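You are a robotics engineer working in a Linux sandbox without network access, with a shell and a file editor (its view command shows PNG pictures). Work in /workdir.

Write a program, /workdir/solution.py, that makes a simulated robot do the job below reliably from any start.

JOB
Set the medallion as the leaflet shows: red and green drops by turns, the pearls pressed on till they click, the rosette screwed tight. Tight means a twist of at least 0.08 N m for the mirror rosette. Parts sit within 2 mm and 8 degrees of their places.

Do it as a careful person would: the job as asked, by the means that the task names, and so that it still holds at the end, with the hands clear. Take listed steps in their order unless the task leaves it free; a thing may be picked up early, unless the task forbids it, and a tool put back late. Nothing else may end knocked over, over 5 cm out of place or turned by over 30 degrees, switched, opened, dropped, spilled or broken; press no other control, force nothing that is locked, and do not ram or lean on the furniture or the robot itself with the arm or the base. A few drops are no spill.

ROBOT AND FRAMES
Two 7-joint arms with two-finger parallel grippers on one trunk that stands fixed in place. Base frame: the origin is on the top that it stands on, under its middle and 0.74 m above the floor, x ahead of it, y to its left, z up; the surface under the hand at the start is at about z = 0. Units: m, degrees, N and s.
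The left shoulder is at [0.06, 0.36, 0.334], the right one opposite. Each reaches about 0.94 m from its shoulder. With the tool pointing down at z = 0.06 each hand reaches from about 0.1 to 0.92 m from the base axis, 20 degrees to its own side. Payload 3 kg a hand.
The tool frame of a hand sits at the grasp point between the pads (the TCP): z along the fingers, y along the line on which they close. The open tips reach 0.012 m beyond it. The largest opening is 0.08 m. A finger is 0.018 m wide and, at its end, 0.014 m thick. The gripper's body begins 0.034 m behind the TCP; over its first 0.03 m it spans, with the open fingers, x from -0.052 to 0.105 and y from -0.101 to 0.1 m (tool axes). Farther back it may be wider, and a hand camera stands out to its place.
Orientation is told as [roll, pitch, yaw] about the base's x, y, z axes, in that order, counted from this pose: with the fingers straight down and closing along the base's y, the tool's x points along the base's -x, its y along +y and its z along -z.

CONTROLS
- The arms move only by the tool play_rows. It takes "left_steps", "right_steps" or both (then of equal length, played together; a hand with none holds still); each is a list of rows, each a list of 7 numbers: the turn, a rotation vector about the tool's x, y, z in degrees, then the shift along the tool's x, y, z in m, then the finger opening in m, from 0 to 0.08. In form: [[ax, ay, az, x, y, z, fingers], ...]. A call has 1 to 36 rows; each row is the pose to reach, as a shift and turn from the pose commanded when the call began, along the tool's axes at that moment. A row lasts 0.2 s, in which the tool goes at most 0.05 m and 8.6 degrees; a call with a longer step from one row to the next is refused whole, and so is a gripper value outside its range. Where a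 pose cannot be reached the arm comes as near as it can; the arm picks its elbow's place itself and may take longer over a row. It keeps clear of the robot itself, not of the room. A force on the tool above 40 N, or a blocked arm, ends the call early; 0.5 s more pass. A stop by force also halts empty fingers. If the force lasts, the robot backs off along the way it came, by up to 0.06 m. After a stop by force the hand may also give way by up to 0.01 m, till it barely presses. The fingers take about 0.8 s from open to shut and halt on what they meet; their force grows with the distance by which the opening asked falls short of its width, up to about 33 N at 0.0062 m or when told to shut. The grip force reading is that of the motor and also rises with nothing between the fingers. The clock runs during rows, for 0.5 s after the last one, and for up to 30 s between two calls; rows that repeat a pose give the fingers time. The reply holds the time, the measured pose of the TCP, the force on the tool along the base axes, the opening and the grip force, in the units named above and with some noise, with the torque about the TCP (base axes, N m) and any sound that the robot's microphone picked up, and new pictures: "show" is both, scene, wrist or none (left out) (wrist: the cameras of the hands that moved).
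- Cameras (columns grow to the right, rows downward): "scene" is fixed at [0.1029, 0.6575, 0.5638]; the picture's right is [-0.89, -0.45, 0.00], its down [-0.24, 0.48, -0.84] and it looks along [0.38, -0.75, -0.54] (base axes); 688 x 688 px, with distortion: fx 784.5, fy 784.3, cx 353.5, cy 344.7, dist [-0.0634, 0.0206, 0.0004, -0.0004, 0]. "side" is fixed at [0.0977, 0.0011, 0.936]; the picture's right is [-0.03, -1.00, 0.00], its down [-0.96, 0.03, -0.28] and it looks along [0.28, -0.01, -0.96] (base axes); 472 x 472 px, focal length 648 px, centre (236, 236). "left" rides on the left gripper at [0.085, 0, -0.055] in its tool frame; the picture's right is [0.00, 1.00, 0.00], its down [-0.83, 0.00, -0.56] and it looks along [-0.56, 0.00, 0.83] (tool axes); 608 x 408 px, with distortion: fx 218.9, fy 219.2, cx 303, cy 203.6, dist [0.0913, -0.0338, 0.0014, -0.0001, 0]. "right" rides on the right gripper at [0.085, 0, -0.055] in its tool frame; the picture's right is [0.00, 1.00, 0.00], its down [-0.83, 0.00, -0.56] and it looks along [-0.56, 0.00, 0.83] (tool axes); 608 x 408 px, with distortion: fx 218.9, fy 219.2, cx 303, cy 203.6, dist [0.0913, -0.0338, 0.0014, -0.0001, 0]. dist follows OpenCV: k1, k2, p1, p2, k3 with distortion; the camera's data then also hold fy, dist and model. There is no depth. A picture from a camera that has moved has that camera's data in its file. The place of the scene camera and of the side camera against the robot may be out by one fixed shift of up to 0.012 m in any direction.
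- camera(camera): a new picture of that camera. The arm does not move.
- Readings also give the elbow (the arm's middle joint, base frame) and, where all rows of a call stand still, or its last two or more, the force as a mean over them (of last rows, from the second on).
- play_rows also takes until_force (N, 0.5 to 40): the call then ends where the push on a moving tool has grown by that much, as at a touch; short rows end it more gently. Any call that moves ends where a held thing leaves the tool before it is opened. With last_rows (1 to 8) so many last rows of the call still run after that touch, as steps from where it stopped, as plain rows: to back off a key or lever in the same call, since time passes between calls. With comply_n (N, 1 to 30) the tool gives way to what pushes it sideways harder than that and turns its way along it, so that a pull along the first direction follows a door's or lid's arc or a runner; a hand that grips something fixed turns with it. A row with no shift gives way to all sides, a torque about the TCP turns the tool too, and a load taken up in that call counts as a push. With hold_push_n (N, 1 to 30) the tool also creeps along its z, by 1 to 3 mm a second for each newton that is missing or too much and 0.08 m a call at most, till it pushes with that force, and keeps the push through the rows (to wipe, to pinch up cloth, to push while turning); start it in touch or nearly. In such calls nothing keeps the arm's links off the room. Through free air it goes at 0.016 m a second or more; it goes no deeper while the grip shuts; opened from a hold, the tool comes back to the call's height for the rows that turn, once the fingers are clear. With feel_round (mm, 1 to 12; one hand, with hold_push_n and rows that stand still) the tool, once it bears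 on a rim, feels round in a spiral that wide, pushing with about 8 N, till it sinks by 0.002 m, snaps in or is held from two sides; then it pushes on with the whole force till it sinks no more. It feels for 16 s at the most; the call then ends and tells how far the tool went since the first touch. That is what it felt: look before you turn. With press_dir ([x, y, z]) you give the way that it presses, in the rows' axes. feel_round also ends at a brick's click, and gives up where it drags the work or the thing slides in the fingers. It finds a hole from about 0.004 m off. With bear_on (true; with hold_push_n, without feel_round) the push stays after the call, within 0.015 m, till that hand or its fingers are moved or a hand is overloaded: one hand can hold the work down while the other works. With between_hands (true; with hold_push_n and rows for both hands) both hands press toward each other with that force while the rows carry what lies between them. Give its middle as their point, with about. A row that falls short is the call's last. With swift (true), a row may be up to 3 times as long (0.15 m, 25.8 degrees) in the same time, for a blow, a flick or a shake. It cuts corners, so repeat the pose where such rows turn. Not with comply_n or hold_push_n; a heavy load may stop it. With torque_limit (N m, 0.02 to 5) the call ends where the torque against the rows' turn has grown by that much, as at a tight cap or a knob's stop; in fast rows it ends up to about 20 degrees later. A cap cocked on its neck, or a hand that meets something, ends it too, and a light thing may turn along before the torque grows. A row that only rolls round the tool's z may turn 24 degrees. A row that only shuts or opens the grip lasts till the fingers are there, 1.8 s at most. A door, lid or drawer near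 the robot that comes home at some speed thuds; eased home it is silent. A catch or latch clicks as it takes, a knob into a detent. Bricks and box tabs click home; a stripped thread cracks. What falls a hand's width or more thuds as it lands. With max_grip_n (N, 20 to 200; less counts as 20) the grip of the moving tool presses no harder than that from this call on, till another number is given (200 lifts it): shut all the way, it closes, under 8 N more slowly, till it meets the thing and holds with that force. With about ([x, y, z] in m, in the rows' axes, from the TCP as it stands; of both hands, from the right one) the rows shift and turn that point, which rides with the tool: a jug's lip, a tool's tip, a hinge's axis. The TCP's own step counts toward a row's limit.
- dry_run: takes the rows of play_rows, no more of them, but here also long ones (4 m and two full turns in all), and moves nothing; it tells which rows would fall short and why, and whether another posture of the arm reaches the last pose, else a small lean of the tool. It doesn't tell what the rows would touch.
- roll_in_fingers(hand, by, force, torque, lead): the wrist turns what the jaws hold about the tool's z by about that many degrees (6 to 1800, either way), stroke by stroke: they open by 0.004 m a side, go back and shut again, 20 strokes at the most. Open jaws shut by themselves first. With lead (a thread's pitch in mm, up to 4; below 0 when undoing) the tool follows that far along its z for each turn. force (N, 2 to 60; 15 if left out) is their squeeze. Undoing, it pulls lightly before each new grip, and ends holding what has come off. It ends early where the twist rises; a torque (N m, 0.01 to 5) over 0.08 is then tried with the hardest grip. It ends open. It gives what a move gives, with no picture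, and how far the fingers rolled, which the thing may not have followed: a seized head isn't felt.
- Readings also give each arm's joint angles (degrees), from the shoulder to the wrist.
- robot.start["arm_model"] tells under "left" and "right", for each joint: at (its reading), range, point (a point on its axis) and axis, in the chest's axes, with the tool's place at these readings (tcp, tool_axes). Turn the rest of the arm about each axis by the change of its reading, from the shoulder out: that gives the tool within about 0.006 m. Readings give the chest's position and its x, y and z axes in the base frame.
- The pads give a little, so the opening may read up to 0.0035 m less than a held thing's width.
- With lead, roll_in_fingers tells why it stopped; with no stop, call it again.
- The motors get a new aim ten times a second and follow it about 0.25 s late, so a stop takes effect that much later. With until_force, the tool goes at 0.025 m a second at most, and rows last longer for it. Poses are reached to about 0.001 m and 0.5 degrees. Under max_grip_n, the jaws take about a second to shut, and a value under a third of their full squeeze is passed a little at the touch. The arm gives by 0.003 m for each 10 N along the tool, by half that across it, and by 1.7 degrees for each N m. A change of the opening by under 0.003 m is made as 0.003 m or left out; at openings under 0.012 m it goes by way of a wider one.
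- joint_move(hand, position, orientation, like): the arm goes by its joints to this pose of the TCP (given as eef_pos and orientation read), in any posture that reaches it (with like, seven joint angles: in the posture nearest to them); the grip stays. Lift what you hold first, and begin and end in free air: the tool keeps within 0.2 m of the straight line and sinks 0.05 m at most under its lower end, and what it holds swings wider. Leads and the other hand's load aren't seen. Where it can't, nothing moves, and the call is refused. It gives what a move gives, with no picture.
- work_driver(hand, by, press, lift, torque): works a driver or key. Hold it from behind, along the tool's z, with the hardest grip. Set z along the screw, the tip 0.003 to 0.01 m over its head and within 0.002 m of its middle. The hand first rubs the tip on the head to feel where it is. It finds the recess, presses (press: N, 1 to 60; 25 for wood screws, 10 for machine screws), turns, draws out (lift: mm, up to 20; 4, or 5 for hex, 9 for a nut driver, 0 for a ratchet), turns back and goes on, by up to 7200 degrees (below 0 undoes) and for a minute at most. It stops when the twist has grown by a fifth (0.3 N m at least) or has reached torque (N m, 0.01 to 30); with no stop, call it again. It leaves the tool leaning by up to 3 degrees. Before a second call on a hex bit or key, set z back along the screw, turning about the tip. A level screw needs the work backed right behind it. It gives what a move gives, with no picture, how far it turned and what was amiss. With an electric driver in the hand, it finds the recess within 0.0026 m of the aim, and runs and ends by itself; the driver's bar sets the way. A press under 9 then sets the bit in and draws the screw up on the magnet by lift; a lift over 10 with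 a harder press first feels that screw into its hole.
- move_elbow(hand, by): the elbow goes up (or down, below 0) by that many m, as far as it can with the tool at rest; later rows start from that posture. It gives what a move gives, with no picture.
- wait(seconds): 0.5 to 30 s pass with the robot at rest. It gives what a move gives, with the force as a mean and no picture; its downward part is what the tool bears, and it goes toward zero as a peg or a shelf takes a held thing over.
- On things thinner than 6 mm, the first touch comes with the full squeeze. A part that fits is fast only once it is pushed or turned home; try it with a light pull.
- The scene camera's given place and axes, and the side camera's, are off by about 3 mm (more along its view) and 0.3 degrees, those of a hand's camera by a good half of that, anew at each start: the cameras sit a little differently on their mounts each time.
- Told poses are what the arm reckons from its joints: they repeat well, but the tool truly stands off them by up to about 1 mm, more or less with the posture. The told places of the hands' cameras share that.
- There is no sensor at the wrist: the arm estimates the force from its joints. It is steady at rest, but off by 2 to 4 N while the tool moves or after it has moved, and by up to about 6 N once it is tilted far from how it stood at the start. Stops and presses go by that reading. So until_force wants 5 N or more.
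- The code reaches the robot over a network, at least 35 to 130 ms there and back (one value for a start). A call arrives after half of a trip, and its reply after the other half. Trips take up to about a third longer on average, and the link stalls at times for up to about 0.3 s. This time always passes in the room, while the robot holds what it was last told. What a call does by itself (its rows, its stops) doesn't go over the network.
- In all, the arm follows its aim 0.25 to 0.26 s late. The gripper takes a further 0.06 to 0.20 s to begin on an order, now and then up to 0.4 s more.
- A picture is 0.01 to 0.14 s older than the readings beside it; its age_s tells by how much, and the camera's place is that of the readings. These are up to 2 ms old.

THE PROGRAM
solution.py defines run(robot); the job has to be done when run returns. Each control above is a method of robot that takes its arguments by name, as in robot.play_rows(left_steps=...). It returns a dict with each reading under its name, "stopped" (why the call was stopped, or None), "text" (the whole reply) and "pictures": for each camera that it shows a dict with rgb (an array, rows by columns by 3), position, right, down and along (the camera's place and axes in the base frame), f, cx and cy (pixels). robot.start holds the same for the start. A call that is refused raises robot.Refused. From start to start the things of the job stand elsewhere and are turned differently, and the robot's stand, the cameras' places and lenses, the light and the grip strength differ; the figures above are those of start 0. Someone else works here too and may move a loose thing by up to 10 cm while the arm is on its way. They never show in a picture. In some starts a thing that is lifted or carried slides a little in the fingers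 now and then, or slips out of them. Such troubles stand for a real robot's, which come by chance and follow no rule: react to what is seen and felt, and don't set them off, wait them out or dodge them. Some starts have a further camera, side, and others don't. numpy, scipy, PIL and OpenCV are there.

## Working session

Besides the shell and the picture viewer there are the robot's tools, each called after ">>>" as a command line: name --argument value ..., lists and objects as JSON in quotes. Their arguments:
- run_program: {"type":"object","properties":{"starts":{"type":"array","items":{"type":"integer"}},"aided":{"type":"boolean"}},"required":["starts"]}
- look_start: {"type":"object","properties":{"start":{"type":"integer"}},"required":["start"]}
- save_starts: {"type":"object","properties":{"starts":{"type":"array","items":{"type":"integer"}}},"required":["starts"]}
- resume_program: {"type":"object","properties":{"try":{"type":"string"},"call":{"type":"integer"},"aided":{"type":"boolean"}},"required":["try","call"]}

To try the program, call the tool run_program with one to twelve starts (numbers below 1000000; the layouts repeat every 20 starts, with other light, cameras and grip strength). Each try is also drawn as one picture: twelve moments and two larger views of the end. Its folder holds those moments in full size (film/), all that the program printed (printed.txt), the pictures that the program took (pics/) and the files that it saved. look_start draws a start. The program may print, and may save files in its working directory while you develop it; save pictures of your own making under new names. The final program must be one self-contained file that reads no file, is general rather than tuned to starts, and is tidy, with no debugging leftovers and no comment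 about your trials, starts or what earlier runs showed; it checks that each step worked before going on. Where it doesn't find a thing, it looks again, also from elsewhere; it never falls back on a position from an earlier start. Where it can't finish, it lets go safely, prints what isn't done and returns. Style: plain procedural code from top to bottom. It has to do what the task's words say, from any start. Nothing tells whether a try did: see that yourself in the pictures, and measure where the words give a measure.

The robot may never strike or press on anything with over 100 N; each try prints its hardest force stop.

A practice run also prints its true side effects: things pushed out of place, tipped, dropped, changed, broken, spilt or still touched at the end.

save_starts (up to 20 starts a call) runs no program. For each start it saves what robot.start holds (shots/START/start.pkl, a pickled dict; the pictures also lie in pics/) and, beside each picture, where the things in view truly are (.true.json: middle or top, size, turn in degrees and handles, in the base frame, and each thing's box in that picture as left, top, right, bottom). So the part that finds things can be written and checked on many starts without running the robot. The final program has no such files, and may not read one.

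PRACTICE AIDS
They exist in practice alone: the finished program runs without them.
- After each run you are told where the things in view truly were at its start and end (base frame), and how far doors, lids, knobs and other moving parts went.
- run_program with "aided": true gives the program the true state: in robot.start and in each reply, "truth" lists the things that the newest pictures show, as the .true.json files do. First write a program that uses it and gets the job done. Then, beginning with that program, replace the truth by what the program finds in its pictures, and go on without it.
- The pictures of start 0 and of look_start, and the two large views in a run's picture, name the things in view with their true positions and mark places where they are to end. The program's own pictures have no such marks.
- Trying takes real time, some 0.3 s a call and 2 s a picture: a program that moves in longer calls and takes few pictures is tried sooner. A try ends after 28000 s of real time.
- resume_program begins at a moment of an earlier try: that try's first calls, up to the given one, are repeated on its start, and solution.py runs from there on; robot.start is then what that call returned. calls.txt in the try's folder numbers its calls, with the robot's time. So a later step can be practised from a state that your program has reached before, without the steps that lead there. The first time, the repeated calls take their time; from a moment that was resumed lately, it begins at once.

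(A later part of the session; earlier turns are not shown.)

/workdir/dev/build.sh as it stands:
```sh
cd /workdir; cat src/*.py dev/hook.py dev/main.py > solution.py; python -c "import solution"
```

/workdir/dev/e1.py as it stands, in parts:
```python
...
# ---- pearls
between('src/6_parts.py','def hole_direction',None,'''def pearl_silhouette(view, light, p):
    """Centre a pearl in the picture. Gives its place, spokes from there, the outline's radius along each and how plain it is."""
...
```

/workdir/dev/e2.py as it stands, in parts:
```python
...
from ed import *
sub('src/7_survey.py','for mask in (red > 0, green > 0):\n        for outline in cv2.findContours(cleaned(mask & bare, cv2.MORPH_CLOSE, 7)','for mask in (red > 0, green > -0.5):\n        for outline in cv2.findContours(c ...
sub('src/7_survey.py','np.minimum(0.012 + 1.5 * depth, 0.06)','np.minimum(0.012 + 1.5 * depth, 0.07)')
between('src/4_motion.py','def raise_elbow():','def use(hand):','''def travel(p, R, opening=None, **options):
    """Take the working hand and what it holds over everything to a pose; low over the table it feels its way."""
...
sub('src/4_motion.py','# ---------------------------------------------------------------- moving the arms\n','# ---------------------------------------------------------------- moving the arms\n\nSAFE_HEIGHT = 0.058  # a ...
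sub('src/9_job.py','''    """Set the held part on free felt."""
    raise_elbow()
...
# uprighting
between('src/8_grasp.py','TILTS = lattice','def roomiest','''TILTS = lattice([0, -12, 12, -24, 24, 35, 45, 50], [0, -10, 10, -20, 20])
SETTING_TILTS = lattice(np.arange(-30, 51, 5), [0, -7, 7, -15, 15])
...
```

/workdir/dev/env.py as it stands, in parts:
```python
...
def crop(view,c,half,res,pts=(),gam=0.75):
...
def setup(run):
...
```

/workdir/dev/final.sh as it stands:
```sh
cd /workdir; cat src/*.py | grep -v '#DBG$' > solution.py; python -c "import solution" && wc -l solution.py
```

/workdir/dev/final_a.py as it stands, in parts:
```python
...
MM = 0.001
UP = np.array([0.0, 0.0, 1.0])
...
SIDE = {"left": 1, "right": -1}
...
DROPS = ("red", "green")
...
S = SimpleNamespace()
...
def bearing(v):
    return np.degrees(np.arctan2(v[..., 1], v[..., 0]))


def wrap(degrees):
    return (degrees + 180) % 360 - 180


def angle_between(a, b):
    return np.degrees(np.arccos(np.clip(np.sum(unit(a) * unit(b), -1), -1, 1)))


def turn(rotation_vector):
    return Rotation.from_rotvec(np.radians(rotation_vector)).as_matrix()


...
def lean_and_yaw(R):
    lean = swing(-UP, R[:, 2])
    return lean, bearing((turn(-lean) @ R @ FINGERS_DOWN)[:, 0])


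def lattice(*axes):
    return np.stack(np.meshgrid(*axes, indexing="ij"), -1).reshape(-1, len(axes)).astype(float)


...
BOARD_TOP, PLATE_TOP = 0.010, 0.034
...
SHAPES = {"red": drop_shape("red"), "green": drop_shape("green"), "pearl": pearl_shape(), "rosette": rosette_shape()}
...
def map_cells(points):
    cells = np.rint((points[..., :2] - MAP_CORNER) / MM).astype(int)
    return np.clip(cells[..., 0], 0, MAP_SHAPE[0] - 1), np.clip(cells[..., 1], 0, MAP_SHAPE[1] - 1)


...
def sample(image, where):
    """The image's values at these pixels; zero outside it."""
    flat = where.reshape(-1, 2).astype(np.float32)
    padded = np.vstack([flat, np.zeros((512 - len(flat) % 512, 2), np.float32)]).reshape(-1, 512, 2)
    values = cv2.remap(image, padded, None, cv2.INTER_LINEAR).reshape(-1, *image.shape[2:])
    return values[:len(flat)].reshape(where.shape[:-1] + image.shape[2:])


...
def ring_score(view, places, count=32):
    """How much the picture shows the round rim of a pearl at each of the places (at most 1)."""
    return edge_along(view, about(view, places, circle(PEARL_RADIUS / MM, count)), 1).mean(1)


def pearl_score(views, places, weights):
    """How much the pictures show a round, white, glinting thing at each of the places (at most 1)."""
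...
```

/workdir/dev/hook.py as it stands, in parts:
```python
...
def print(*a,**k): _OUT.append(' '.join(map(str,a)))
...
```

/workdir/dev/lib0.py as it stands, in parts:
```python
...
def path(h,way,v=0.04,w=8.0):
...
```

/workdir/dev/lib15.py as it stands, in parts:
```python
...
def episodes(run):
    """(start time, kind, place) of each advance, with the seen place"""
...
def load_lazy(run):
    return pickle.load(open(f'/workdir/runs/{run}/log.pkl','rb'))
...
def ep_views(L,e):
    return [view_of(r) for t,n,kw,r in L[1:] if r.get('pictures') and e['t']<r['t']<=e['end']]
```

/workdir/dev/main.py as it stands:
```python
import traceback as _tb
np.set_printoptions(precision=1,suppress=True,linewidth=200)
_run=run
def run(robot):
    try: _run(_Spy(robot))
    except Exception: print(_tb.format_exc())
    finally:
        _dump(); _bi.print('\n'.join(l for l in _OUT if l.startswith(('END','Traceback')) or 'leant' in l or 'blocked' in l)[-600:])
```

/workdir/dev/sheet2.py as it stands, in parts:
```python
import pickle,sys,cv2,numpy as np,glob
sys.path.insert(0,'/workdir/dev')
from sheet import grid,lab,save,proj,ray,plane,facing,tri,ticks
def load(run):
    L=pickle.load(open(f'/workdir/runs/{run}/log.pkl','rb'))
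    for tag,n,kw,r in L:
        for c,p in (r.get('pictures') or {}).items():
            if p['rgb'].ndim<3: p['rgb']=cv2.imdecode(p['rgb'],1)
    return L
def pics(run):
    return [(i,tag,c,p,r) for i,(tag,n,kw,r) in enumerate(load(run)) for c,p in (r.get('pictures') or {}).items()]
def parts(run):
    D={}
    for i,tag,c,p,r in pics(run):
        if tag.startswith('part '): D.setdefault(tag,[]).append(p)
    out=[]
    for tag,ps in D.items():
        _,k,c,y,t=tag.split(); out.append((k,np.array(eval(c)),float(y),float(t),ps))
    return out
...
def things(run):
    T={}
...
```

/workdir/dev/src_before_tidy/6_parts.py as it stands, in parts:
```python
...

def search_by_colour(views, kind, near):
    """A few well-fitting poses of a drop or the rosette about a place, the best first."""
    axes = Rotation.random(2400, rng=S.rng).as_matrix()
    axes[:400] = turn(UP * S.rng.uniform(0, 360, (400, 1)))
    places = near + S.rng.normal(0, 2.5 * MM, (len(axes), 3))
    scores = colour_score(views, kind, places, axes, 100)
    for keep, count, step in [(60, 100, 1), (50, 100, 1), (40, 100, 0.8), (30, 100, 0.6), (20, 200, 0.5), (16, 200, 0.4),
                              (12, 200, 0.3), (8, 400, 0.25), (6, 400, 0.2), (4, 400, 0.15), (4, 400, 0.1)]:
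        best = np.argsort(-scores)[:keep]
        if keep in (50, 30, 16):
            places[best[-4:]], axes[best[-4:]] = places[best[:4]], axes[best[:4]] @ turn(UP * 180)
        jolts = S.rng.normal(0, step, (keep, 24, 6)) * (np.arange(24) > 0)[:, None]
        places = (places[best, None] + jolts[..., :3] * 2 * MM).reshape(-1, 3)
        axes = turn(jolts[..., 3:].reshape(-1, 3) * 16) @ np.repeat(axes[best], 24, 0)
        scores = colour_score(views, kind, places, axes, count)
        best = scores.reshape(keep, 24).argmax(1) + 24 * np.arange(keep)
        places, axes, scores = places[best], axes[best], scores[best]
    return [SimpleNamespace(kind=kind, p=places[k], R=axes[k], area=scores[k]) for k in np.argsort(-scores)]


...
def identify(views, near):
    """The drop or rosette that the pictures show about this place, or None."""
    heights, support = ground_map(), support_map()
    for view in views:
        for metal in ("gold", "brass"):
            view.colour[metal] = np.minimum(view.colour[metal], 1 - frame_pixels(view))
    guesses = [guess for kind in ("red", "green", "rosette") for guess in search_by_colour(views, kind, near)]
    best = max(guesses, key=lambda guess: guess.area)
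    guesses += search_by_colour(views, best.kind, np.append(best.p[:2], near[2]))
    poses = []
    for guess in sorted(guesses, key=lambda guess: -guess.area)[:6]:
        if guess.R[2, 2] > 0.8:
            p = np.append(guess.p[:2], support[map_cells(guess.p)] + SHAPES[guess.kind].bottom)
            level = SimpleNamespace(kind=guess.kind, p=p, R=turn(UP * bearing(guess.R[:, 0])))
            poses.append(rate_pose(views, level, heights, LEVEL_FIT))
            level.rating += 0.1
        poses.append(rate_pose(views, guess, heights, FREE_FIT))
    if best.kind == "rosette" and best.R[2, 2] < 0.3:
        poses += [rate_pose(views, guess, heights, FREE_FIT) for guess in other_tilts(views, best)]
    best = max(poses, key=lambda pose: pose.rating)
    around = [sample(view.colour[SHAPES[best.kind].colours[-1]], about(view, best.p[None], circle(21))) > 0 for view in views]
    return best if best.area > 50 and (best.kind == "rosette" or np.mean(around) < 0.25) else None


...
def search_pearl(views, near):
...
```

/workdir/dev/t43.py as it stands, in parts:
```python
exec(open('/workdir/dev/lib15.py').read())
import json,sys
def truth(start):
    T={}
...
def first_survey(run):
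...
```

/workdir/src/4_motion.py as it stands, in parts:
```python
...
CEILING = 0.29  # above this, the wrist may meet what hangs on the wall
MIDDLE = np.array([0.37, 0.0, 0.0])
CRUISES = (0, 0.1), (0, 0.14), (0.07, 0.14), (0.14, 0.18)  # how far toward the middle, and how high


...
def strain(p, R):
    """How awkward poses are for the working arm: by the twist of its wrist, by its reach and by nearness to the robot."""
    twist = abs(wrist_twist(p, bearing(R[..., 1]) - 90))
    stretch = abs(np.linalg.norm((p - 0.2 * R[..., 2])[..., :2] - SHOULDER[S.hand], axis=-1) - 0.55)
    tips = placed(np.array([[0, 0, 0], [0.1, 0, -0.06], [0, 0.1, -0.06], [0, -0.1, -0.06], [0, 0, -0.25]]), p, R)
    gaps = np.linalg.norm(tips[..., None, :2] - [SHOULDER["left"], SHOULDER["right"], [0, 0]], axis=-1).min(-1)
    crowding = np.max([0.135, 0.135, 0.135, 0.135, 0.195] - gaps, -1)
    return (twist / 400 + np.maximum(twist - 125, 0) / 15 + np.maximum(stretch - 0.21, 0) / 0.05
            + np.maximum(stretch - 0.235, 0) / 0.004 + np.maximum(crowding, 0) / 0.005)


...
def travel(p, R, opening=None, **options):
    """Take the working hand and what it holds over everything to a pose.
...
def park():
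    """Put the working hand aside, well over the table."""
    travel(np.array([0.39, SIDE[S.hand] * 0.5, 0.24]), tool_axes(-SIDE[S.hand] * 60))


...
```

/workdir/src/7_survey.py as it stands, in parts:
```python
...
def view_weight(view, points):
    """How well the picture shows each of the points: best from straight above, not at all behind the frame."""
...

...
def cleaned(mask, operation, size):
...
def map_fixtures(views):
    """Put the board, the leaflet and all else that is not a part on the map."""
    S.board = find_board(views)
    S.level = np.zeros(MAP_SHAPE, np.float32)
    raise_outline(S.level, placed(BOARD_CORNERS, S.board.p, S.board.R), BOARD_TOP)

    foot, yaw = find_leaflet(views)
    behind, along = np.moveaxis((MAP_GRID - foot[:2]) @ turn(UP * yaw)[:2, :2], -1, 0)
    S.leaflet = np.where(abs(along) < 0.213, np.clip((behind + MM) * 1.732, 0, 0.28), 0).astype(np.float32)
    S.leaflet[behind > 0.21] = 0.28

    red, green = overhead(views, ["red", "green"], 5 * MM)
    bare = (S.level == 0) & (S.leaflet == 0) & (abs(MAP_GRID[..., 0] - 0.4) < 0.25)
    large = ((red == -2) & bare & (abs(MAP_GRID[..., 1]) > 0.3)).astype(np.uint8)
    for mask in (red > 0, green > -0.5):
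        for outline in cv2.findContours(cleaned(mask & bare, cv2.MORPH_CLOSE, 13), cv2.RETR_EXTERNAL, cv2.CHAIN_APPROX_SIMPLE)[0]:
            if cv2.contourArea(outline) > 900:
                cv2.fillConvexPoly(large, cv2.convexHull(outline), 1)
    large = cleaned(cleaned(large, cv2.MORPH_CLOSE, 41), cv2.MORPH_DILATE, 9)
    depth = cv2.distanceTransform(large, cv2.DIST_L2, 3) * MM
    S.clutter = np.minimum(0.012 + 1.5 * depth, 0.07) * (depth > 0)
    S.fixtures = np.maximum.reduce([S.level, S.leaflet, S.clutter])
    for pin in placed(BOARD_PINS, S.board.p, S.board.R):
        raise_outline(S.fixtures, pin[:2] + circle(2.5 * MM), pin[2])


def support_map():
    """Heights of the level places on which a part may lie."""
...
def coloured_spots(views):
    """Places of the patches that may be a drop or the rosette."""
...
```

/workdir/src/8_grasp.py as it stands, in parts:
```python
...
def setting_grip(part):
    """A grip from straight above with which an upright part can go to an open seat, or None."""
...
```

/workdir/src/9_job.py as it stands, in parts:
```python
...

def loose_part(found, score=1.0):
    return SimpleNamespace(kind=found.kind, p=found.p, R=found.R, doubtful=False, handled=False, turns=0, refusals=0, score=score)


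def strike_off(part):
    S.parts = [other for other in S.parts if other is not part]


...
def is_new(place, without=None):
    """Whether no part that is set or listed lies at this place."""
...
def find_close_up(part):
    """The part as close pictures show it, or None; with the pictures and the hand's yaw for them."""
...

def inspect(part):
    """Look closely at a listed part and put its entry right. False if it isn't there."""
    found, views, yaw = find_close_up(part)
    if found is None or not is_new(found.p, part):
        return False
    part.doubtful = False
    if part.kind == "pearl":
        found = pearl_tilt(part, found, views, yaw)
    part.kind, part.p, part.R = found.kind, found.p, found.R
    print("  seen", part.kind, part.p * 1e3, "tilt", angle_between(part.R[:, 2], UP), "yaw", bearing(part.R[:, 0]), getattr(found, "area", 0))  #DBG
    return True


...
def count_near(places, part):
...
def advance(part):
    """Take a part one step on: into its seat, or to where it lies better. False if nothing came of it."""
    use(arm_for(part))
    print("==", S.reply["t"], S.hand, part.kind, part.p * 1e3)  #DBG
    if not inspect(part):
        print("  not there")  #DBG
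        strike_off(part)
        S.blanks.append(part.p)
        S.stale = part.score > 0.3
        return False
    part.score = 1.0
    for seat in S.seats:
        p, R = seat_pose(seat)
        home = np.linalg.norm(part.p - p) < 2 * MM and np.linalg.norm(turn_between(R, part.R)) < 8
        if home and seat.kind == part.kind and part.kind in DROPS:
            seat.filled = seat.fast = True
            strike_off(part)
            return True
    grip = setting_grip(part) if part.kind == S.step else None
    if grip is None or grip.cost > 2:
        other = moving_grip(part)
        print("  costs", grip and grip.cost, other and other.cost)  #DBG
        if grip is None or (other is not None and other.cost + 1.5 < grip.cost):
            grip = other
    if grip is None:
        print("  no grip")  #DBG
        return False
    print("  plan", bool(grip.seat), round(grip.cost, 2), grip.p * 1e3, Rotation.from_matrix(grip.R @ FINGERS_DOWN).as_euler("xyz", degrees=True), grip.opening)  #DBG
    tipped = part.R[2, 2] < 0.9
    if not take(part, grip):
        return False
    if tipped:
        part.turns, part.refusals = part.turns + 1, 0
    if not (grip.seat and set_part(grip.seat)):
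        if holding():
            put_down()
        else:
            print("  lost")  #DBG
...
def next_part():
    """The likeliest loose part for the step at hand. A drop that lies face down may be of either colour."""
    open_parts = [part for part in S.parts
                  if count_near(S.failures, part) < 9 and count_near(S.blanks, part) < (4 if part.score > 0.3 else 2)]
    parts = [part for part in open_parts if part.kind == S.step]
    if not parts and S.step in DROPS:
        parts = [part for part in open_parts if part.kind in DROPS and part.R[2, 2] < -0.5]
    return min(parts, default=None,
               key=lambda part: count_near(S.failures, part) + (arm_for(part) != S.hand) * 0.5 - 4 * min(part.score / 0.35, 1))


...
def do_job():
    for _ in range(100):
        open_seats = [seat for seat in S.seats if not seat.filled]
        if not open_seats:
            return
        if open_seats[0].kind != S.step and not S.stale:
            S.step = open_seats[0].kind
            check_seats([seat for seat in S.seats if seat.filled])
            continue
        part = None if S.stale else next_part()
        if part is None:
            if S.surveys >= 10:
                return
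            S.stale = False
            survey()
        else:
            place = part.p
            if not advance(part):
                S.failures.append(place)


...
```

View /workdir/v/a.png

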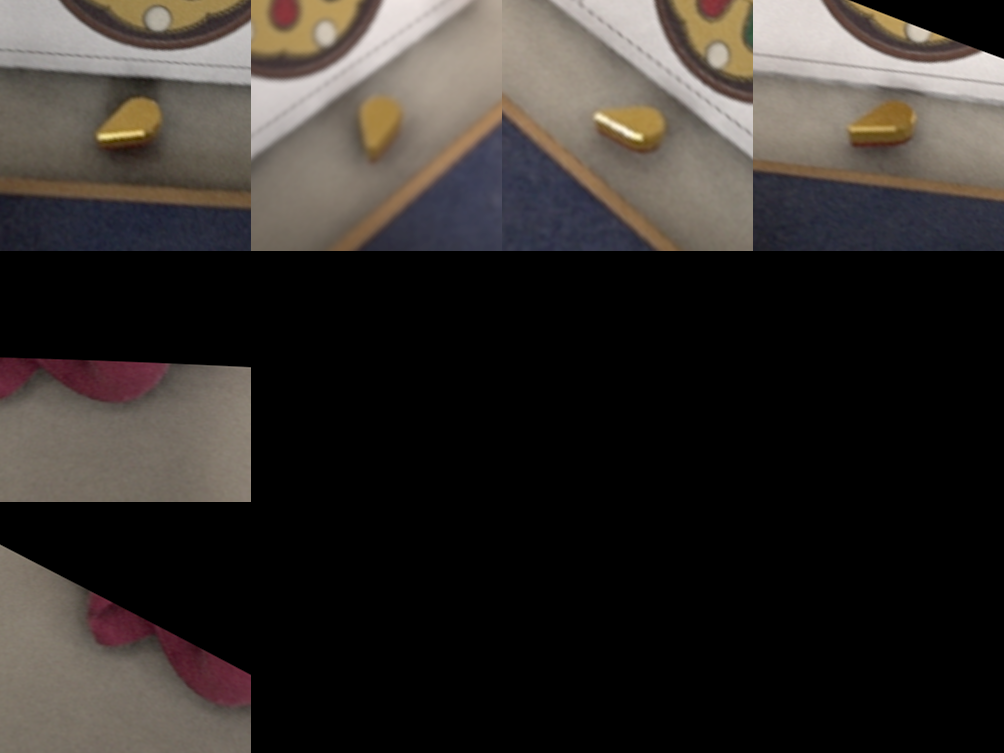

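```bash
cd /workdir && cat > /tmp/e4.py <<'EOF'
import sys, re
sys.path.insert(0,'/workdir/dev'); from ed import *
M='src/4_motion.py'; J='src/9_job.py'; V='src/7_survey.py'; G='src/8_grasp.py'; P='src/6_parts.py'
sub(P,'''def search_by_colour(views, kind, near):''','''def above_table(kind, places, axes):
    """The places, each raised as far as the part would sink into the table there."""
    lowest = places[:, 2] + (axes[:, 2] @ SHAPES[kind].hull.T).min(1)
    return places + UP * np.maximum(-3 * MM - lowest, 0)[:, None]


def search_by_colour(views, kind, near):''')
sub(P,'''    places = near + S.rng.normal(0, 2.5 * MM, (len(axes), 3))
''','''    places = above_table(kind, near + S.rng.normal(0, 2.5 * MM, (len(axes), 3)), axes)
''')
sub(P,'''        places = (places[best, None] + jolts[..., :3] * 2 * MM).reshape(-1, 3)
        axes = turn(jolts[..., 3:].reshape(-1, 3) * 16) @ np.repeat(axes[best], 24, 0)
''','''        axes = turn(jolts[..., 3:].reshape(-1, 3) * 16) @ np.repeat(axes[best], 24, 0)
        places = above_table(kind, (places[best, None] + jolts[..., :3] * 2 * MM).reshape(-1, 3), axes)
''')
sub(V,'''    for mask in (red > 0, green > -0.5):
        for outline in cv2.findContours(cleaned(mask & bare, cv2.MORPH_CLOSE, 13), cv2.RETR_EXTERNAL, cv2.CHAIN_APPROX_SIMPLE)[0]:
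            if cv2.contourArea(outline) > 900:
''','''    out_of_sight = cleaned(large, cv2.MORPH_DILATE, 7)
    for mask in (red > 0, green > -0.5):
        for outline in cv2.findContours(cleaned(mask & bare, cv2.MORPH_CLOSE, 13), cv2.RETR_EXTERNAL, cv2.CHAIN_APPROX_SIMPLE)[0]:
            if cv2.contourArea(outline) > 900 or out_of_sight[outline[:, 0, 1], outline[:, 0, 0]].any():
''')
sub(J,'''    """The likeliest loose part for the step at hand. A drop that lies face down may be of either colour."""''',
'''    """The likeliest loose part for the step at hand. A drop or the rosette that is tipped over may pass for another kind."""''')
sub(J,'''    if not parts and S.step in DROPS:
        parts = [part for part in open_parts if part.kind in DROPS and part.R[2, 2] < -0.5]
''','''    if not parts and S.step != "pearl":
        parts = [part for part in open_parts if part.kind != "pearl" and is_tipped(part)]
''')
sub(J,'''def strike_off(part):''','''def is_tipped(part):
    return part.R[2, 2] < 0.9


def strike_off(part):''')
sub(J,'''    grip = setting_grip(part) if part.kind == S.step else None
''','''    if part.kind != S.step and not is_tipped(part):
        return True
    grip = setting_grip(part) if part.kind == S.step else None
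''')
sub(J,"    tipped = part.R[2, 2] < 0.9\n","    tipped = is_tipped(part)\n")
sub(J,"S.surveys >= 10","S.surveys >= 15")
EOF
python /tmp/e4.py; cat > dev/t51.py <<'EOF'
exec(open('/workdir/dev/t43.py').read().split("if __name__")[0])
def listing(views):
    S.parts=[]
    for spot in filter(is_new, coloured_spots(views)):
        nearest = sorted(views, key=lambda view: -view_weight(view, spot[None])[0])[:3]
        found = identify([view for view in nearest if view_weight(view, spot[None])[0] > 0] or nearest, spot)
        if found is not None and is_new(found.p): S.parts.append(loose_part(found))
    return S.parts
runs=[os.path.basename(d) for d in sorted(glob.glob('/workdir/runs/01[679]_*')+glob.glob('/workdir/runs/02[237]_*'))]
for run in runs[int(sys.argv[1])::2]:
    try: W=first_survey(run)
    except Exception as e: print(run,'skip'); continue
    T={c:n for c,n in truth(int(run.split('start')[1])).items() if 'pearl' not in n}; P=listing(W); msg=[]; used=set()
    for c,n in T.items():
        k=min(range(len(P)),key=lambda k:np.linalg.norm(P[k].p[:2]-c[:2])); d=np.linalg.norm(P[k].p[:2]-c[:2])
        if d>0.012: msg.append(f'MISS {n} {np.round(c,3)}'); continue
        used.add(k)
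        if P[k].kind not in n: msg.append(f'{n} as {P[k].kind} t{angle_between(P[k].R[:,2],UP):.0f}')
    msg+=[f'false {q.kind} {(q.p*1e3).round()}' for k,q in enumerate(P) if k not in used]
    print(run,len(T),'; '.join(msg),flush=True)
EOF
(OMP_NUM_THREADS=1 python dev/t51.py 0 > /tmp/a0.txt 2>&1 &  OMP_NUM_THREADS=1 python dev/t51.py 1 > /tmp/a1.txt 2>&1; wait); sort /tmp/a0.txt /tmp/a1.txt | cut -c1-200
```

```text
016_start101 7 
016_start102 7 
016_start103 7 
016_start104 7 
017_start122 7 
017_start123 7 
019_start127 7 
019_start143 7 
022_start106 7 
022_start110 7 
022_start112 7 
022_start113 7 
023_start109 7 false red [379.  21.  13.]
023_start115 7 
023_start116 skip
023_start119 7 
027_start128 7 red drop stone as green t143
027_start131 7 
027_start134 7 
027_start136 7 
027_start137 7 
027_start138 7 false red [372.  20.  24.]
```

```bash
cd /workdir && echo 128; grep -n -B1 -A0 "not there\|no grip" runs/027_start128/out.txt | cut -c1-160 | grep -v '^--'; grep -n "^survey" runs/027_start128/out.txt | cut -c1-20; echo 138; grep -B3 "not there\|no grip" runs/027_start138/out.txt | cut -c1-160| grep -v '^--'; echo 134; grep -B3 -A3 "play_rows.*short\|OTHER" runs/027_start134/out.txt | cut -c1-260
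```

```text
128
190-    NOT CLEAR 0 0.14 -0.018708258102281355 0.15292317313394754
191:  not there
198-  costs None None
199:  no grip
200-== 1064.9 left pearl [227.1 148.3   5.6]
201:  not there
203-== 1109.2 right pearl [ 485.5 -210.5    6. ]
204:  not there
205-== 1141.8 right pearl [ 515.5 -180.5    6. ]
206:  not there
1:survey [ 0.4 -0.  
29:survey [ 0.4 -0. 
30:survey [ 0.4 -0. 
202:survey [ 0.4 -0.
138
== 272.0 left red [366.8  20.3  40. ]
  seen red [374.4  20.   26.5] tilt 73.1392407305126 yaw 175.46561776446586 84.61246845624282
  costs None None
  no grip
== 285.0 left red [374.4  20.   26.5]
  seen red [375.2  19.8  27.1] tilt 78.3912015750114 yaw 176.95972154594855 75.48713581859643
  costs None None
  no grip
  hole 6 10.89509952272389 -0.7132259122753748 70.43962348961347 0.42213200821292785 0.6580123585400536
  seen pearl [ 315.1 -293.9    5.9] tilt 0.0 yaw -4.861926506741472e-11 0
  costs None None
  no grip
  hole 6 7.064133377287732 1.2015179722674691 90.66464594871323 0.4526125756869097 0.7082133756353048
  seen pearl [ 315.5 -294.3    6.3] tilt 0.0 yaw -1.6887607627285077e-11 0
  costs None None
  no grip
    NOT CLEAR 0 0.1 -0.024843129070453496 0.2619674497090255
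    NOT CLEAR 0 0.14 -0.001327808593931501 0.26908888390558366
    JOINTS REFUSED 0.07 [ 300.5 -305.3  152. ] [ 70.1  39.3   0.   88.    0.   52.7 -94.9] [-10.9, -30.6, -1.2, 163.6, -0.9, 47.2, -71.2]
  not there
134
      >> 546 dry_run right hand would fall short: row 1 (row 1: joint 7 at its end (1 is at the shoulder); short by 0.02 m and 37.0 degrees; another posture of the arm reaches the last pose)
      >> 547 dry_run right hand would fall short: row 1 (row 1: joint 7 at its end (1 is at the shoulder); short by 0.003 m and 38.0 degrees; another posture of the arm reaches the last pose)
    NOT CLEAR 0 0.1 0.017181351413016174 0.11310416993218352
      >> 549 play_rows right hand out of reach, approached as far as the arm can: row 1 (row 1: the arm would meet the other arm; short by 0.012 m and 0.0 degrees)
    JOINTS REFUSED 0 [378.2 365.9 152. ] [66.3 60.8 -0.  49.7 -0.  69.5 81.3] [43.2, 61.1, 39.9, 65.7, -23.7, 71.7, -117.1]
  hole 6 23.005379224767278 3.026490425542544 127.41616891648344 0.3864026657387205 0.5749625970963272
  seen pearl [295.2 326.1   6.6] tilt 0.0 yaw 1.5019859796799994e-11 0
  costs None 0.2740367050214196
  plan False 0.27 [295.2 326.1  13.1] [  0.   0. 110.] 0.023661938
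    JOINTS REFUSED 0 [295.2 326.1 112. ] [ 71.1  46.2  -0.   82.3  -0.   51.5 -38.9] [59.3, 47.6, 15.5, 81.7, -14.5, 52.8, 93.5]
      >> 560 play_rows right hand out of reach, approached as far as the arm can: row 2 (row 2: the arm would meet the other arm; short by 0.018 m and 0.0 degrees)
    JOINTS REFUSED 0 [295.2 326.1 152. ] [ 71.1  42.7  -0.   82.1  -0.   55.2 -38.9] [55.6, 46.3, 20.5, 81.7, -18.0, 55.3, 95.4]
  grip [-0.1  0.6  0.1] width 0.0141 0.015666623
  down [ 0.5 -0.3  0.3] [281.4 138.   23. ] [0.0, -0.2, 104.6] tilt 1.44361267123327
--
  seen pearl [299.9 -36.1  16.8] tilt 41.61709202477452 yaw -3.0960288673238177 0
  costs None 1.211606847773332
  plan False 1.21 [299.6 -39.4  24.1] [  0. -24.  85.] 0.023548007
    OTHER POSTURE [  59.7    1.9    0.   156.8   93.2   10.  -116.6] [46.3, 1.9, 13.4, 156.7, 93.5, 9.7, -117.1]
      >> 705 play_rows stopped in row 4 (right hand): touch
  grip [ 0.1  0.2 -1.1] width 0.0138 0.015484881
      >> 711 play_rows stopped in row 9 (right hand): touch
```

```bash
cd /workdir && cat dev/t3.py | head -30
```

```text
from env import *
E={};ims=[];t0=time.time();n=0
for run in sh.RUNS:
    for k,c,y,t,V6 in setup(run):
        for V in (V6[:3],V6[3:]):
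            if not V or k=='pearl': continue
            near=c+S.rng.normal(0,[3e-3,3e-3,2e-3]); n+=1
            q=identify(V,near)
            if q is None: print('NONE',run,k,c,t); continue
            e=(q.p-c)*1e3; tl=angle_between(q.R[:,2],UP)
            ang=[tl-t, wrap(bearing(q.R[:,0])-y)*(k!='rosette')]
            E.setdefault((k,t>3),[]).append([*e,*ang,q.area,q.fit])
            if q.kind!=k or abs(e).max()>(1.8 if t<3 else 3.5) or abs(ang[0])>(0.1 if t<3 else 9) or abs(ang[1])>(4 if t<3 else 12):
                print(run[4:],k,q.kind,c*1e3,t,V[0].hand[0],'e',e,np.round(ang),'s %.0f q %.2f'%(q.area,q.fit),[(p.kind[:2],int(angle_between(p.R[:,2],UP)),round(float(p.rating),2)) for p in sorted(S.dbg,key=lambda p:-p.rating)[:5]])
                ims+=[sh.lab(over(v,q),f'{run[9:]} {k} {t}') for v in V]
for k in sorted(E): a=np.array(E[k]); print(k,len(a),'med',np.median(a,0),'sd',a.std(0)[:5],'min',a.min(0)[5:])
print((time.time()-t0)/n); sh.save('a',sh.grid(ims[:36],6))
fa=[]
for run in sh.RUNS[:5]:
    for k,c,y,t,V6 in setup(run):
        if k=='pearl': q=identify(V6[:3],c); fa.append((int(q.area),q.kind,round(q.fit,2)) if q else 0)
print(fa)
```

```bash
cd /workdir && sed -n '186,222p' runs/027_start128/out.txt | cut -c1-420 | sed -E 's/([0-9]\.[0-9]{2})[0-9]+/\1/g; s/ +/ /g'; echo; grep -n "29[0-9]\.[0-9] " runs/027_start138/out.txt | grep "==" ; awk '/^==.*pearl.* -29[0-9]/{c=11} c-->0' runs/027_start138/out.txt | cut -c1-200 | sed -E 's/([0-9]\.[0-9]{2})[0-9]+/\1/g; s/ +/ /g' | head -50
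```

```text
 frame 0.68 [370.9 -40.6 34.1] -0.41
 home? pearl 180 [-0. 0. 0.1] 0.78
== 983.7 left pearl [493. 295. 6.]
 NOT CLEAR 0 0.1 -0.05 0.11
 NOT CLEAR 0 0.14 -0.01 0.15
 not there
== 1002.1 right pearl [220. 149.5 6. ]
 >> 683 dry_run right hand would fall short: row 1 (row 1: the arm would meet the robot's body; short by 0.27 m and 23.0 degrees; another posture of the arm reaches the last pose)
 JOINTS REFUSED 0 [133. 180.1 112. ] [ 82.3 20. -0. 128.4 -0. 31.6 -37.7] [-21.3, -25.5, -1.5, 159.5, -1.5, 46.2, -81.6]
 JOINTS REFUSED 0 [133. 180.1 152. ] [ 82.3 15. -0. 128.3 -0. 36.6 -37.7] [-21.3, -25.5, -1.5, 159.5, -1.5, 46.2, -81.6]
 hole 6 5.03 -2.43 88.23 0.68 0.76
 seen pearl [227.1 148.3 5.6] tilt 0.0 yaw -1.79e-11 0
 costs None None
 no grip
== 1064.9 left pearl [227.1 148.3 5.6]
 not there
survey [ 0.4 -0. 0. ] [('rosette', [488.0, -188.0, 13.0], 60, 1.0), ('pearl', [228.0, 150.0, 6.0], 0, 0.2), ('pearl', [486.0, -210.0, 6.0], 0, 0.08), ('pearl', [486.0, 294.0, 6.0], 0, 0.07), ('pearl', [516.0, -180.0, 6.0], 0, 0.07), ('pearl', [537.0, 198.0, 6.0], 0, 0.06)]
== 1109.2 right pearl [ 485.5 -210.5 6. ]
 not there
== 1141.8 right pearl [ 515.5 -180.5 6. ]
 not there
== 1153.9 right pearl [227.5 149.5 6. ]
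 hole 6 5.35 -2.86 71.21 0.62 0.76
 seen pearl [227.2 148.2 5.6] tilt 0.0 yaw -2.46e-11 0
 costs 6.65 1.84
 plan False 1.85 [222.2 148.2 13.6] [ 0. 0. 180.] 0.02
 grip [0.9 0.5 0.3] width 0.01 0.01
 down [ 0.4 -0.1 -0.6] [280.4 45.8 23.9] [0.1, 0.0, 104.7] tilt 4.77
== 1225.3 right pearl [282.3 41.9 15.6]
 hole 6 0.31 -1.72 25.04 0.83 0.94
 seen pearl [281.6 41.8 15.8] tilt 0.0 yaw 4.75e-12 0
 plan True 0.0 [281.6 41.8 23.8] [ 0. 0. 105.] 0.02
 grip [-0.1 -0.3 0.6] width 0.01 0.01
 in hand [-0.3 0.1 7.4] moved [-0.4 0.1 -0. ] [-0. 0. 0.]
 in hand [-0.1 0.1 7.4] moved [ 0.2 -0. 0. ] [ 0. -0. -0.]
 frame 0.76 [0.3 0.2 0.1] -0.54
 >> 827 play_rows stopped in row 8 (right hand): touch

9:== 139.6 left red [ 294.3 -138.6   16.9]
215:== 1146.0 right pearl [ 315.1 -293.9    5.9]
220:== 1196.5 left pearl [ 337.  -297.5    6. ]
225:== 1215.6 left pearl [ 315.5 -294.3    6.3]
== 1079.0 left pearl [ 313. -296. 6.]
 NOT CLEAR 0 0.1 -0.01 0.25
 NOT CLEAR 0 0.14 -0.00 0.26
 JOINTS REFUSED 0.07 [ 280.6 -304.9 152. ] [ 71.6 38.1 0. 90.2 0. 51.8 -93.4] [-15.6, -31.0, 3.8, 163.6, 2.6, 47.3, -74.1]
 NOT CLEAR 0 0.1 0.00 0.11
 hole 6 10.89 -0.71 70.43 0.42 0.65
 seen pearl [ 315.1 -293.9 5.9] tilt 0.0 yaw -4.86e-11 0
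 costs None None
 no grip
 NOT CLEAR 0 0.1 -0.00 0.24
 NOT CLEAR 0 0.14 0.01 0.25
== 1146.0 right pearl [ 315.1 -293.9 5.9]
 hole 6 7.06 1.20 90.66 0.45 0.70
 seen pearl [ 315.5 -294.3 6.3] tilt 0.0 yaw -1.68e-11 0
 costs None None
 no grip
== 1196.5 left pearl [ 337. -297.5 6. ]
 NOT CLEAR 0 0.1 -0.02 0.26
 NOT CLEAR 0 0.14 -0.00 0.26
 JOINTS REFUSED 0.07 [ 300.5 -305.3 152. ] [ 70.1 39.3 0. 88. 0. 52.7 -94.9] [-10.9, -30.6, -1.2, 163.6, -0.9, 47.2, -71.2]
 not there
== 1215.6 left pearl [ 315.5 -294.3 6.3]
 NOT CLEAR 0 0.1 0.01 0.11
 hole 6 9.56 -1.80 71.31 0.43 0.66
 seen pearl [ 315.3 -294. 5.7] tilt 0.0 yaw -7.75e-11 0
 costs None 0.69
 plan False 0.7 [ 315.3 -296.5 13.7] [ 0. 0. -90.] 0.02
 grip [-0. 0.3 -0.6] width 0.01 0.01
 down [-0.2 -0.5 -0.3] [ 281.7 -146.5 24.6] [0.3, -0.1, -105.2] tilt 3.43
== 1272.2 left pearl [ 281.9 -144.5 15.7]
 hole 6 12.02 3.28 71.45 0.74 0.91
 seen pearl [ 282.1 -144.6 16.6] tilt 71.45 yaw -30.43 0
```

```bash
cd /workdir && sed -n '30p' runs/027_start128/out.txt | grep -o "('pearl[^)]*)" | tr '\n' ' '; cat > dev/t52.py <<'EOF'
exec(open('/workdir/dev/t43.py').read().split("if __name__")[0])
run='027_start128'
first_survey(run); L=load_lazy(run); E=episodes(run)
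c=np.array([0.2271,0.1483,0.0056]); rows=[]
for t in (1002.1,1064.9):
    e=[e for e in E if abs(e['t']-t)<.1][0]; V=ep_views(L,e)[:3]
    rows.append(np.hstack([crop(v,c,0.03,0.0002) for v in V]))
    for v in V: print(v.hand,v.tool[0]*1e3,lean_and_yaw(v.tool[1]),ring_score(v,c[None]))
    places = c + lattice(np.arange(-12, 12.1, 1), np.arange(-12, 12.1, 1), [0]) * MM
    places[:, 2] = support_map()[map_cells(places)] + 6 * MM
    scores = pearl_score(V, places, np.ones((len(V), len(places)))); print(scores.max(),places[scores.argmax()]*1e3)
cv2.imwrite('/workdir/v/a.png',np.vstack(rows)[...,::-1]); print(S.board.p, bearing(S.board.R[:,0]))
EOF
python dev/t52.py
```

```text
('pearl', [357.0, -192.0, 16.0], 0, 0.82) ('pearl', [289.0, -254.0, 16.0], 0, 0.81) ('pearl', [361.0, 153.0, 16.0], 0, 0.79) ('pearl', [366.0, 120.0, 16.0], 0, 0.78) ('pearl', [243.0, -90.0, 16.0], 0, 0.42) ('pearl', [220.0, 150.0, 6.0], 0, 0.17) ('pearl', [235.0, 153.0, 16.0], 0, 0.17) ('pearl', [493.0, 295.0, 6.0], 0, 0.14) ('pearl', [507.0, -182.0, 6.0], 0, 0.1) ('pearl', [234.0, -95.0, 6.0], 0, 0.07) ('pearl', [487.0, -213.0, 6.0], 0, 0.06) ('pearl', [483.0, -159.0, 6.0], 0, 0.06) right [132.5 179.9  46. ] (array([ 0.12,  0.19, -0.  ]), np.float64(120.0001745331467)) [0.96]
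right [237.1 240.1  45.9] (array([-0.17, -0.1 ,  0.  ]), np.float64(119.99999999999999)) [0.52]
right [220.4 149.9  45.9] (array([ 0.01, -0.22,  0.  ]), np.float64(120.1001745331467)) [0.37]
0.5248428268252412 [227.1 148.3   6. ]
left [318.8 109.6  33.2] (array([12.88,  7.29, -0.  ]), np.float64(-59.725975490673775)) [0.43]
left [214.   51.2  33.7] (array([13.12,  7.67, -0.  ]), np.float64(-59.7)) [0.94]
left [232.9 138.8  44.4] (array([12.57,  7.43, -0.  ]), np.float64(-59.78718970135618)) [0.88]
0.5915260424496247 [227.1 148.3   6. ]
[ 0.35 -0.04  0.  ] 0.0
```

View /workdir/v/a.png

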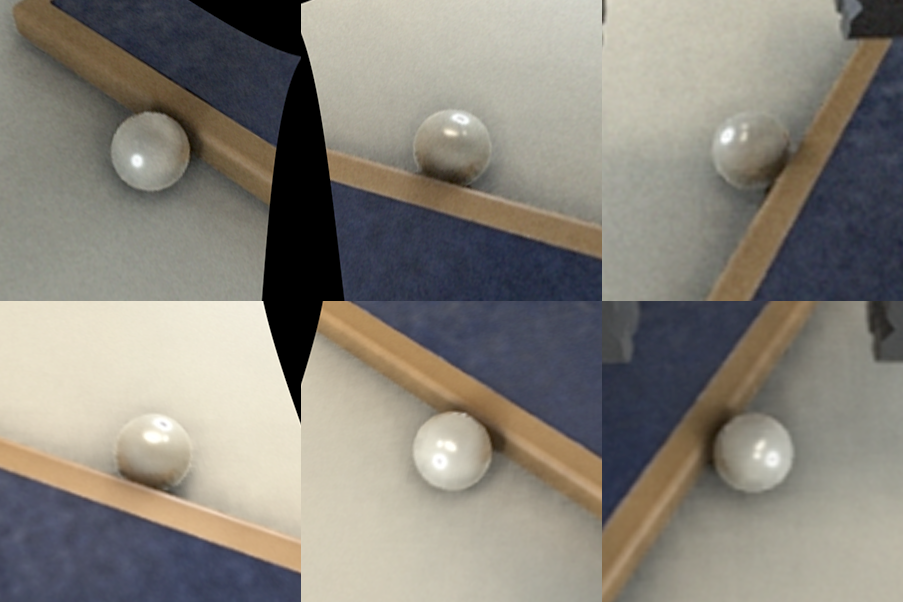

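```bash
cd /workdir && cat > /tmp/e5.py <<'EOF'
import sys, re
sys.path.insert(0,'/workdir/dev'); from ed import *
M='src/4_motion.py'; J='src/9_job.py'; V='src/7_survey.py'; G='src/8_grasp.py'; P='src/6_parts.py'
sub(J,'''def inspect(part):
    """Look closely at a listed part and put its entry right. False if it isn't there."""
    found, views, yaw = find_close_up(part)
    if found is None or not is_new(found.p, part):
        return False
''','''def weed_out(views, part, place):
    """Strike off the unsure pearls about the part's place that its close pictures don't bear out."""
    for other in S.parts:
        if other is not part and other.score < SURE and np.linalg.norm(other.p - place) < 0.04:
            pearl = search_pearl(views, other.p)
            if pearl is None or np.linalg.norm(pearl.p - place) < 0.012:
                print("  weeded", other.p * 1e3)  #DBG
                strike_off(other)


def inspect(part):
    """Look closely at a listed part and put its entry right. False if it isn't there."""
    found, views, yaw = find_close_up(part)
    if found is None:
        return False
    weed_out(views, part, found.p)
    if not is_new(found.p, part):
        return False
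''')
sub(J,'''def loose_part(found, score=1.0):''','''SURE = 0.3  # a listed part with a lower score may be no more than a glint


def loose_part(found, score=1.0):''')
sub(J,"S.stale = part.score > 0.3","S.stale = part.score >= SURE")
sub(J,'''    open_parts = [part for part in S.parts
                  if count_near(S.failures, part) < 9 and count_near(S.blanks, part) < (4 if part.score > 0.3 else 2)]
''','''    patience = S.surveys // 4
    open_parts = [part for part in S.parts if count_near(S.failures, part) < 9 + patience
                  and count_near(S.blanks, part) < (4 if part.score >= SURE else 2) + patience]
''')
sub(P,'''    around = [sample(''','''    if np.linalg.norm((best.p - S.frame.p)[:2]) < 0.07 and best.p[2] < PLATE_TOP - 3 * MM:
        return None
    around = [sample(''')
EOF
python /tmp/e5.py; python - <<'EOF'
import cv2,numpy as np
a=cv2.imread('/workdir/runs/027_start134/pics/000_scene.png'); import glob
f=sorted(glob.glob('/workdir/runs/027_start134/film/*')); print(f)
b=cv2.imread(f[7]); b=cv2.resize(b,(int(b.shape[1]*688/b.shape[0]),688))
cv2.imwrite('/workdir/v/a.png',np.hstack([a,b]))
EOF
```

```text
['/workdir/runs/027_start134/film/00_0s.png', '/workdir/runs/027_start134/film/01_46s.png', '/workdir/runs/027_start134/film/02_98s.png', '/workdir/runs/027_start134/film/03_158s.png', '/workdir/runs/027_start134/film/04_247s.png', '/workdir/runs/027_start134/film/05_379s.png', '/workdir/runs/027_start134/film/06_520s.png', '/workdir/runs/027_start134/film/07_712s.png', '/workdir/runs/027_start134/film/08_881s.png', '/workdir/runs/027_start134/film/09_1086s.png', '/workdir/runs/027_start134/film/10_1297s.png', '/workdir/runs/027_start134/film/11_1533s.png']
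```

View /workdir/runs/027_start134/film.png

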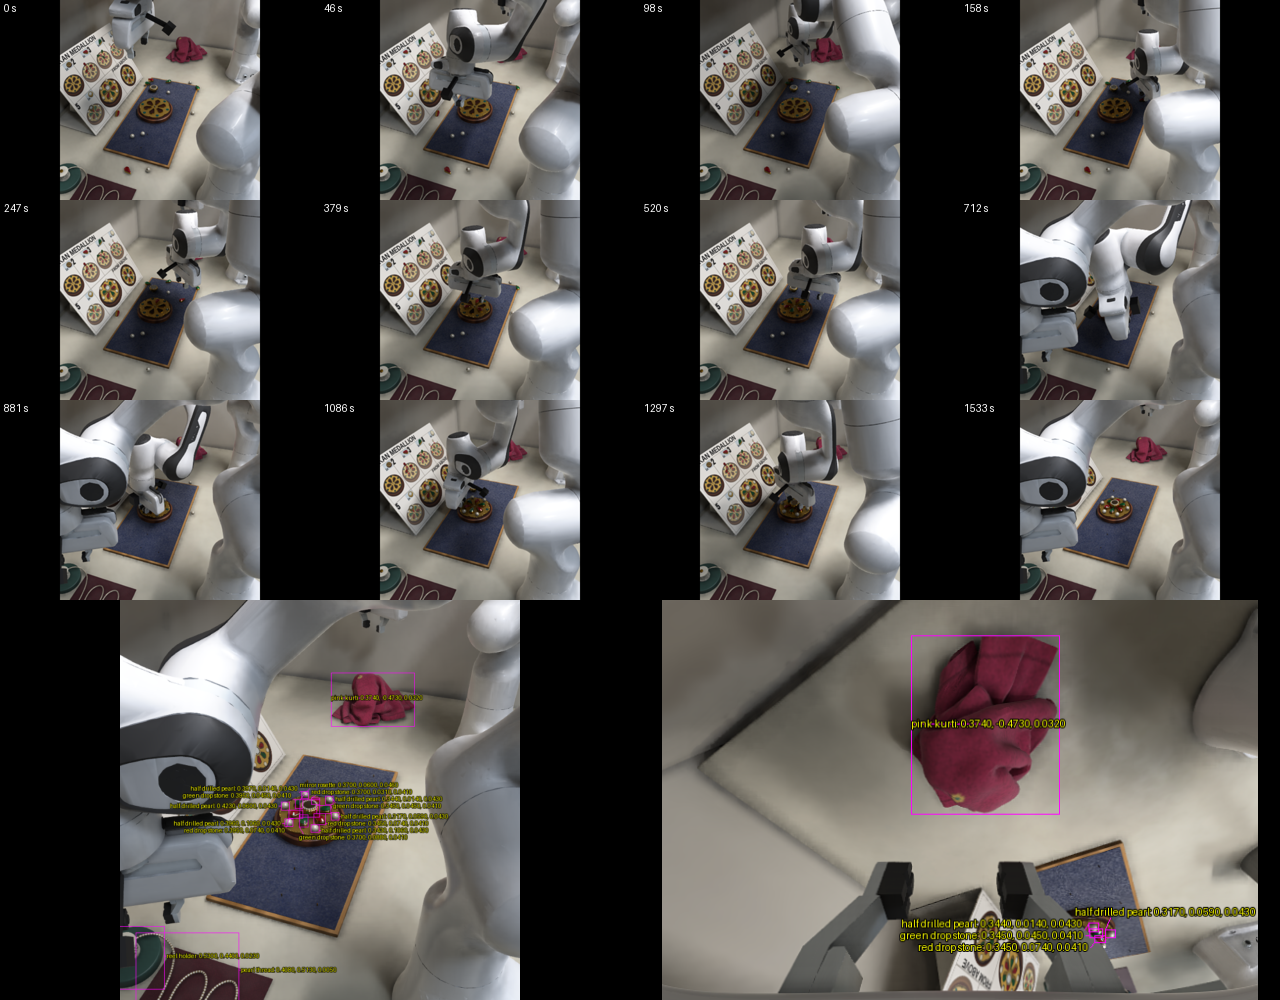

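```bash
cd /workdir && cat > /tmp/e6.py <<'EOF'
import sys, re
sys.path.insert(0,'/workdir/dev'); from ed import *
M='src/4_motion.py'
sub(M,'''MIDDLE = np.array([0.37, 0.0, 0.0])
''','''MIDDLE = np.array([0.37, 0.0, 0.0])
PARKING = np.array([0.39, 0.5, 0.24])  # of the left hand; the right one's lies opposite
''')
sub(M,'''    crowding = np.max([0.135, 0.135, 0.135, 0.135, 0.195] - gaps, -1)
''','''    to_parked_hand = np.linalg.norm(tips[..., -1, :2] - PARKING[:2] * [1, -SIDE[S.hand]], axis=-1)
    crowding = np.maximum(np.max([0.135, 0.135, 0.135, 0.135, 0.195] - gaps, -1), 0.18 - to_parked_hand)
''')
sub(M,"travel(np.array([0.39, SIDE[S.hand] * 0.5, 0.24]), ","travel(PARKING * [1, SIDE[S.hand], 1], ")
EOF
python /tmp/e6.py; cat > dev/t53.py <<'EOF'
from env import *
n=bad=0
for run in sh.RUNS:
    for k,c,y,t,V6 in setup(run):
        if k=='pearl': continue
        V=V6[:3]; near=c+S.rng.normal(0,[3e-3,3e-3,2e-3]); n+=1
        q=identify(V,near)
        if q is None: print('NONE',run,k,c,t); continue
        e=(q.p-c)*1e3; tl=angle_between(q.R[:,2],UP)
        ang=[tl-t, wrap(bearing(q.R[:,0])-y)*(k!='rosette')]
        if q.kind!=k or abs(e).max()>(1.8 if t<3 else 3.5) or abs(ang[0])>(0.1 if t<3 else 9) or abs(ang[1])>(4 if t<3 else 12):
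            bad+=1; print(run[4:],k,q.kind,c*1e3,t,'e',e,np.round(ang),'s %.0f'%q.area)
print(n,bad)
EOF
cd dev && time python t53.py
```

```text
start9 red red [ 300. -156.   17.] 0.0 e [ 1.83 -0.19 -0.78] [ 0. -4.] s 173
start12 rosette rosette [ 416. -156.   22.] 0.0 e [0.33 1.95 1.02] [ 0. -0.] s 234
start12 red red [471. -55.  17.] 0.0 e [ 0.33  1.85 -0.5 ] [0. 0.] s 238
84 3
real	1m24.852s
user	2m18.128s
sys	0m0.526s
```

```bash
cd /workdir && bash dev/final.sh && python dev/unused.py && bash dev/build.sh
```

```text
1741 solution.py
attrs never read set()
undefined set()
```

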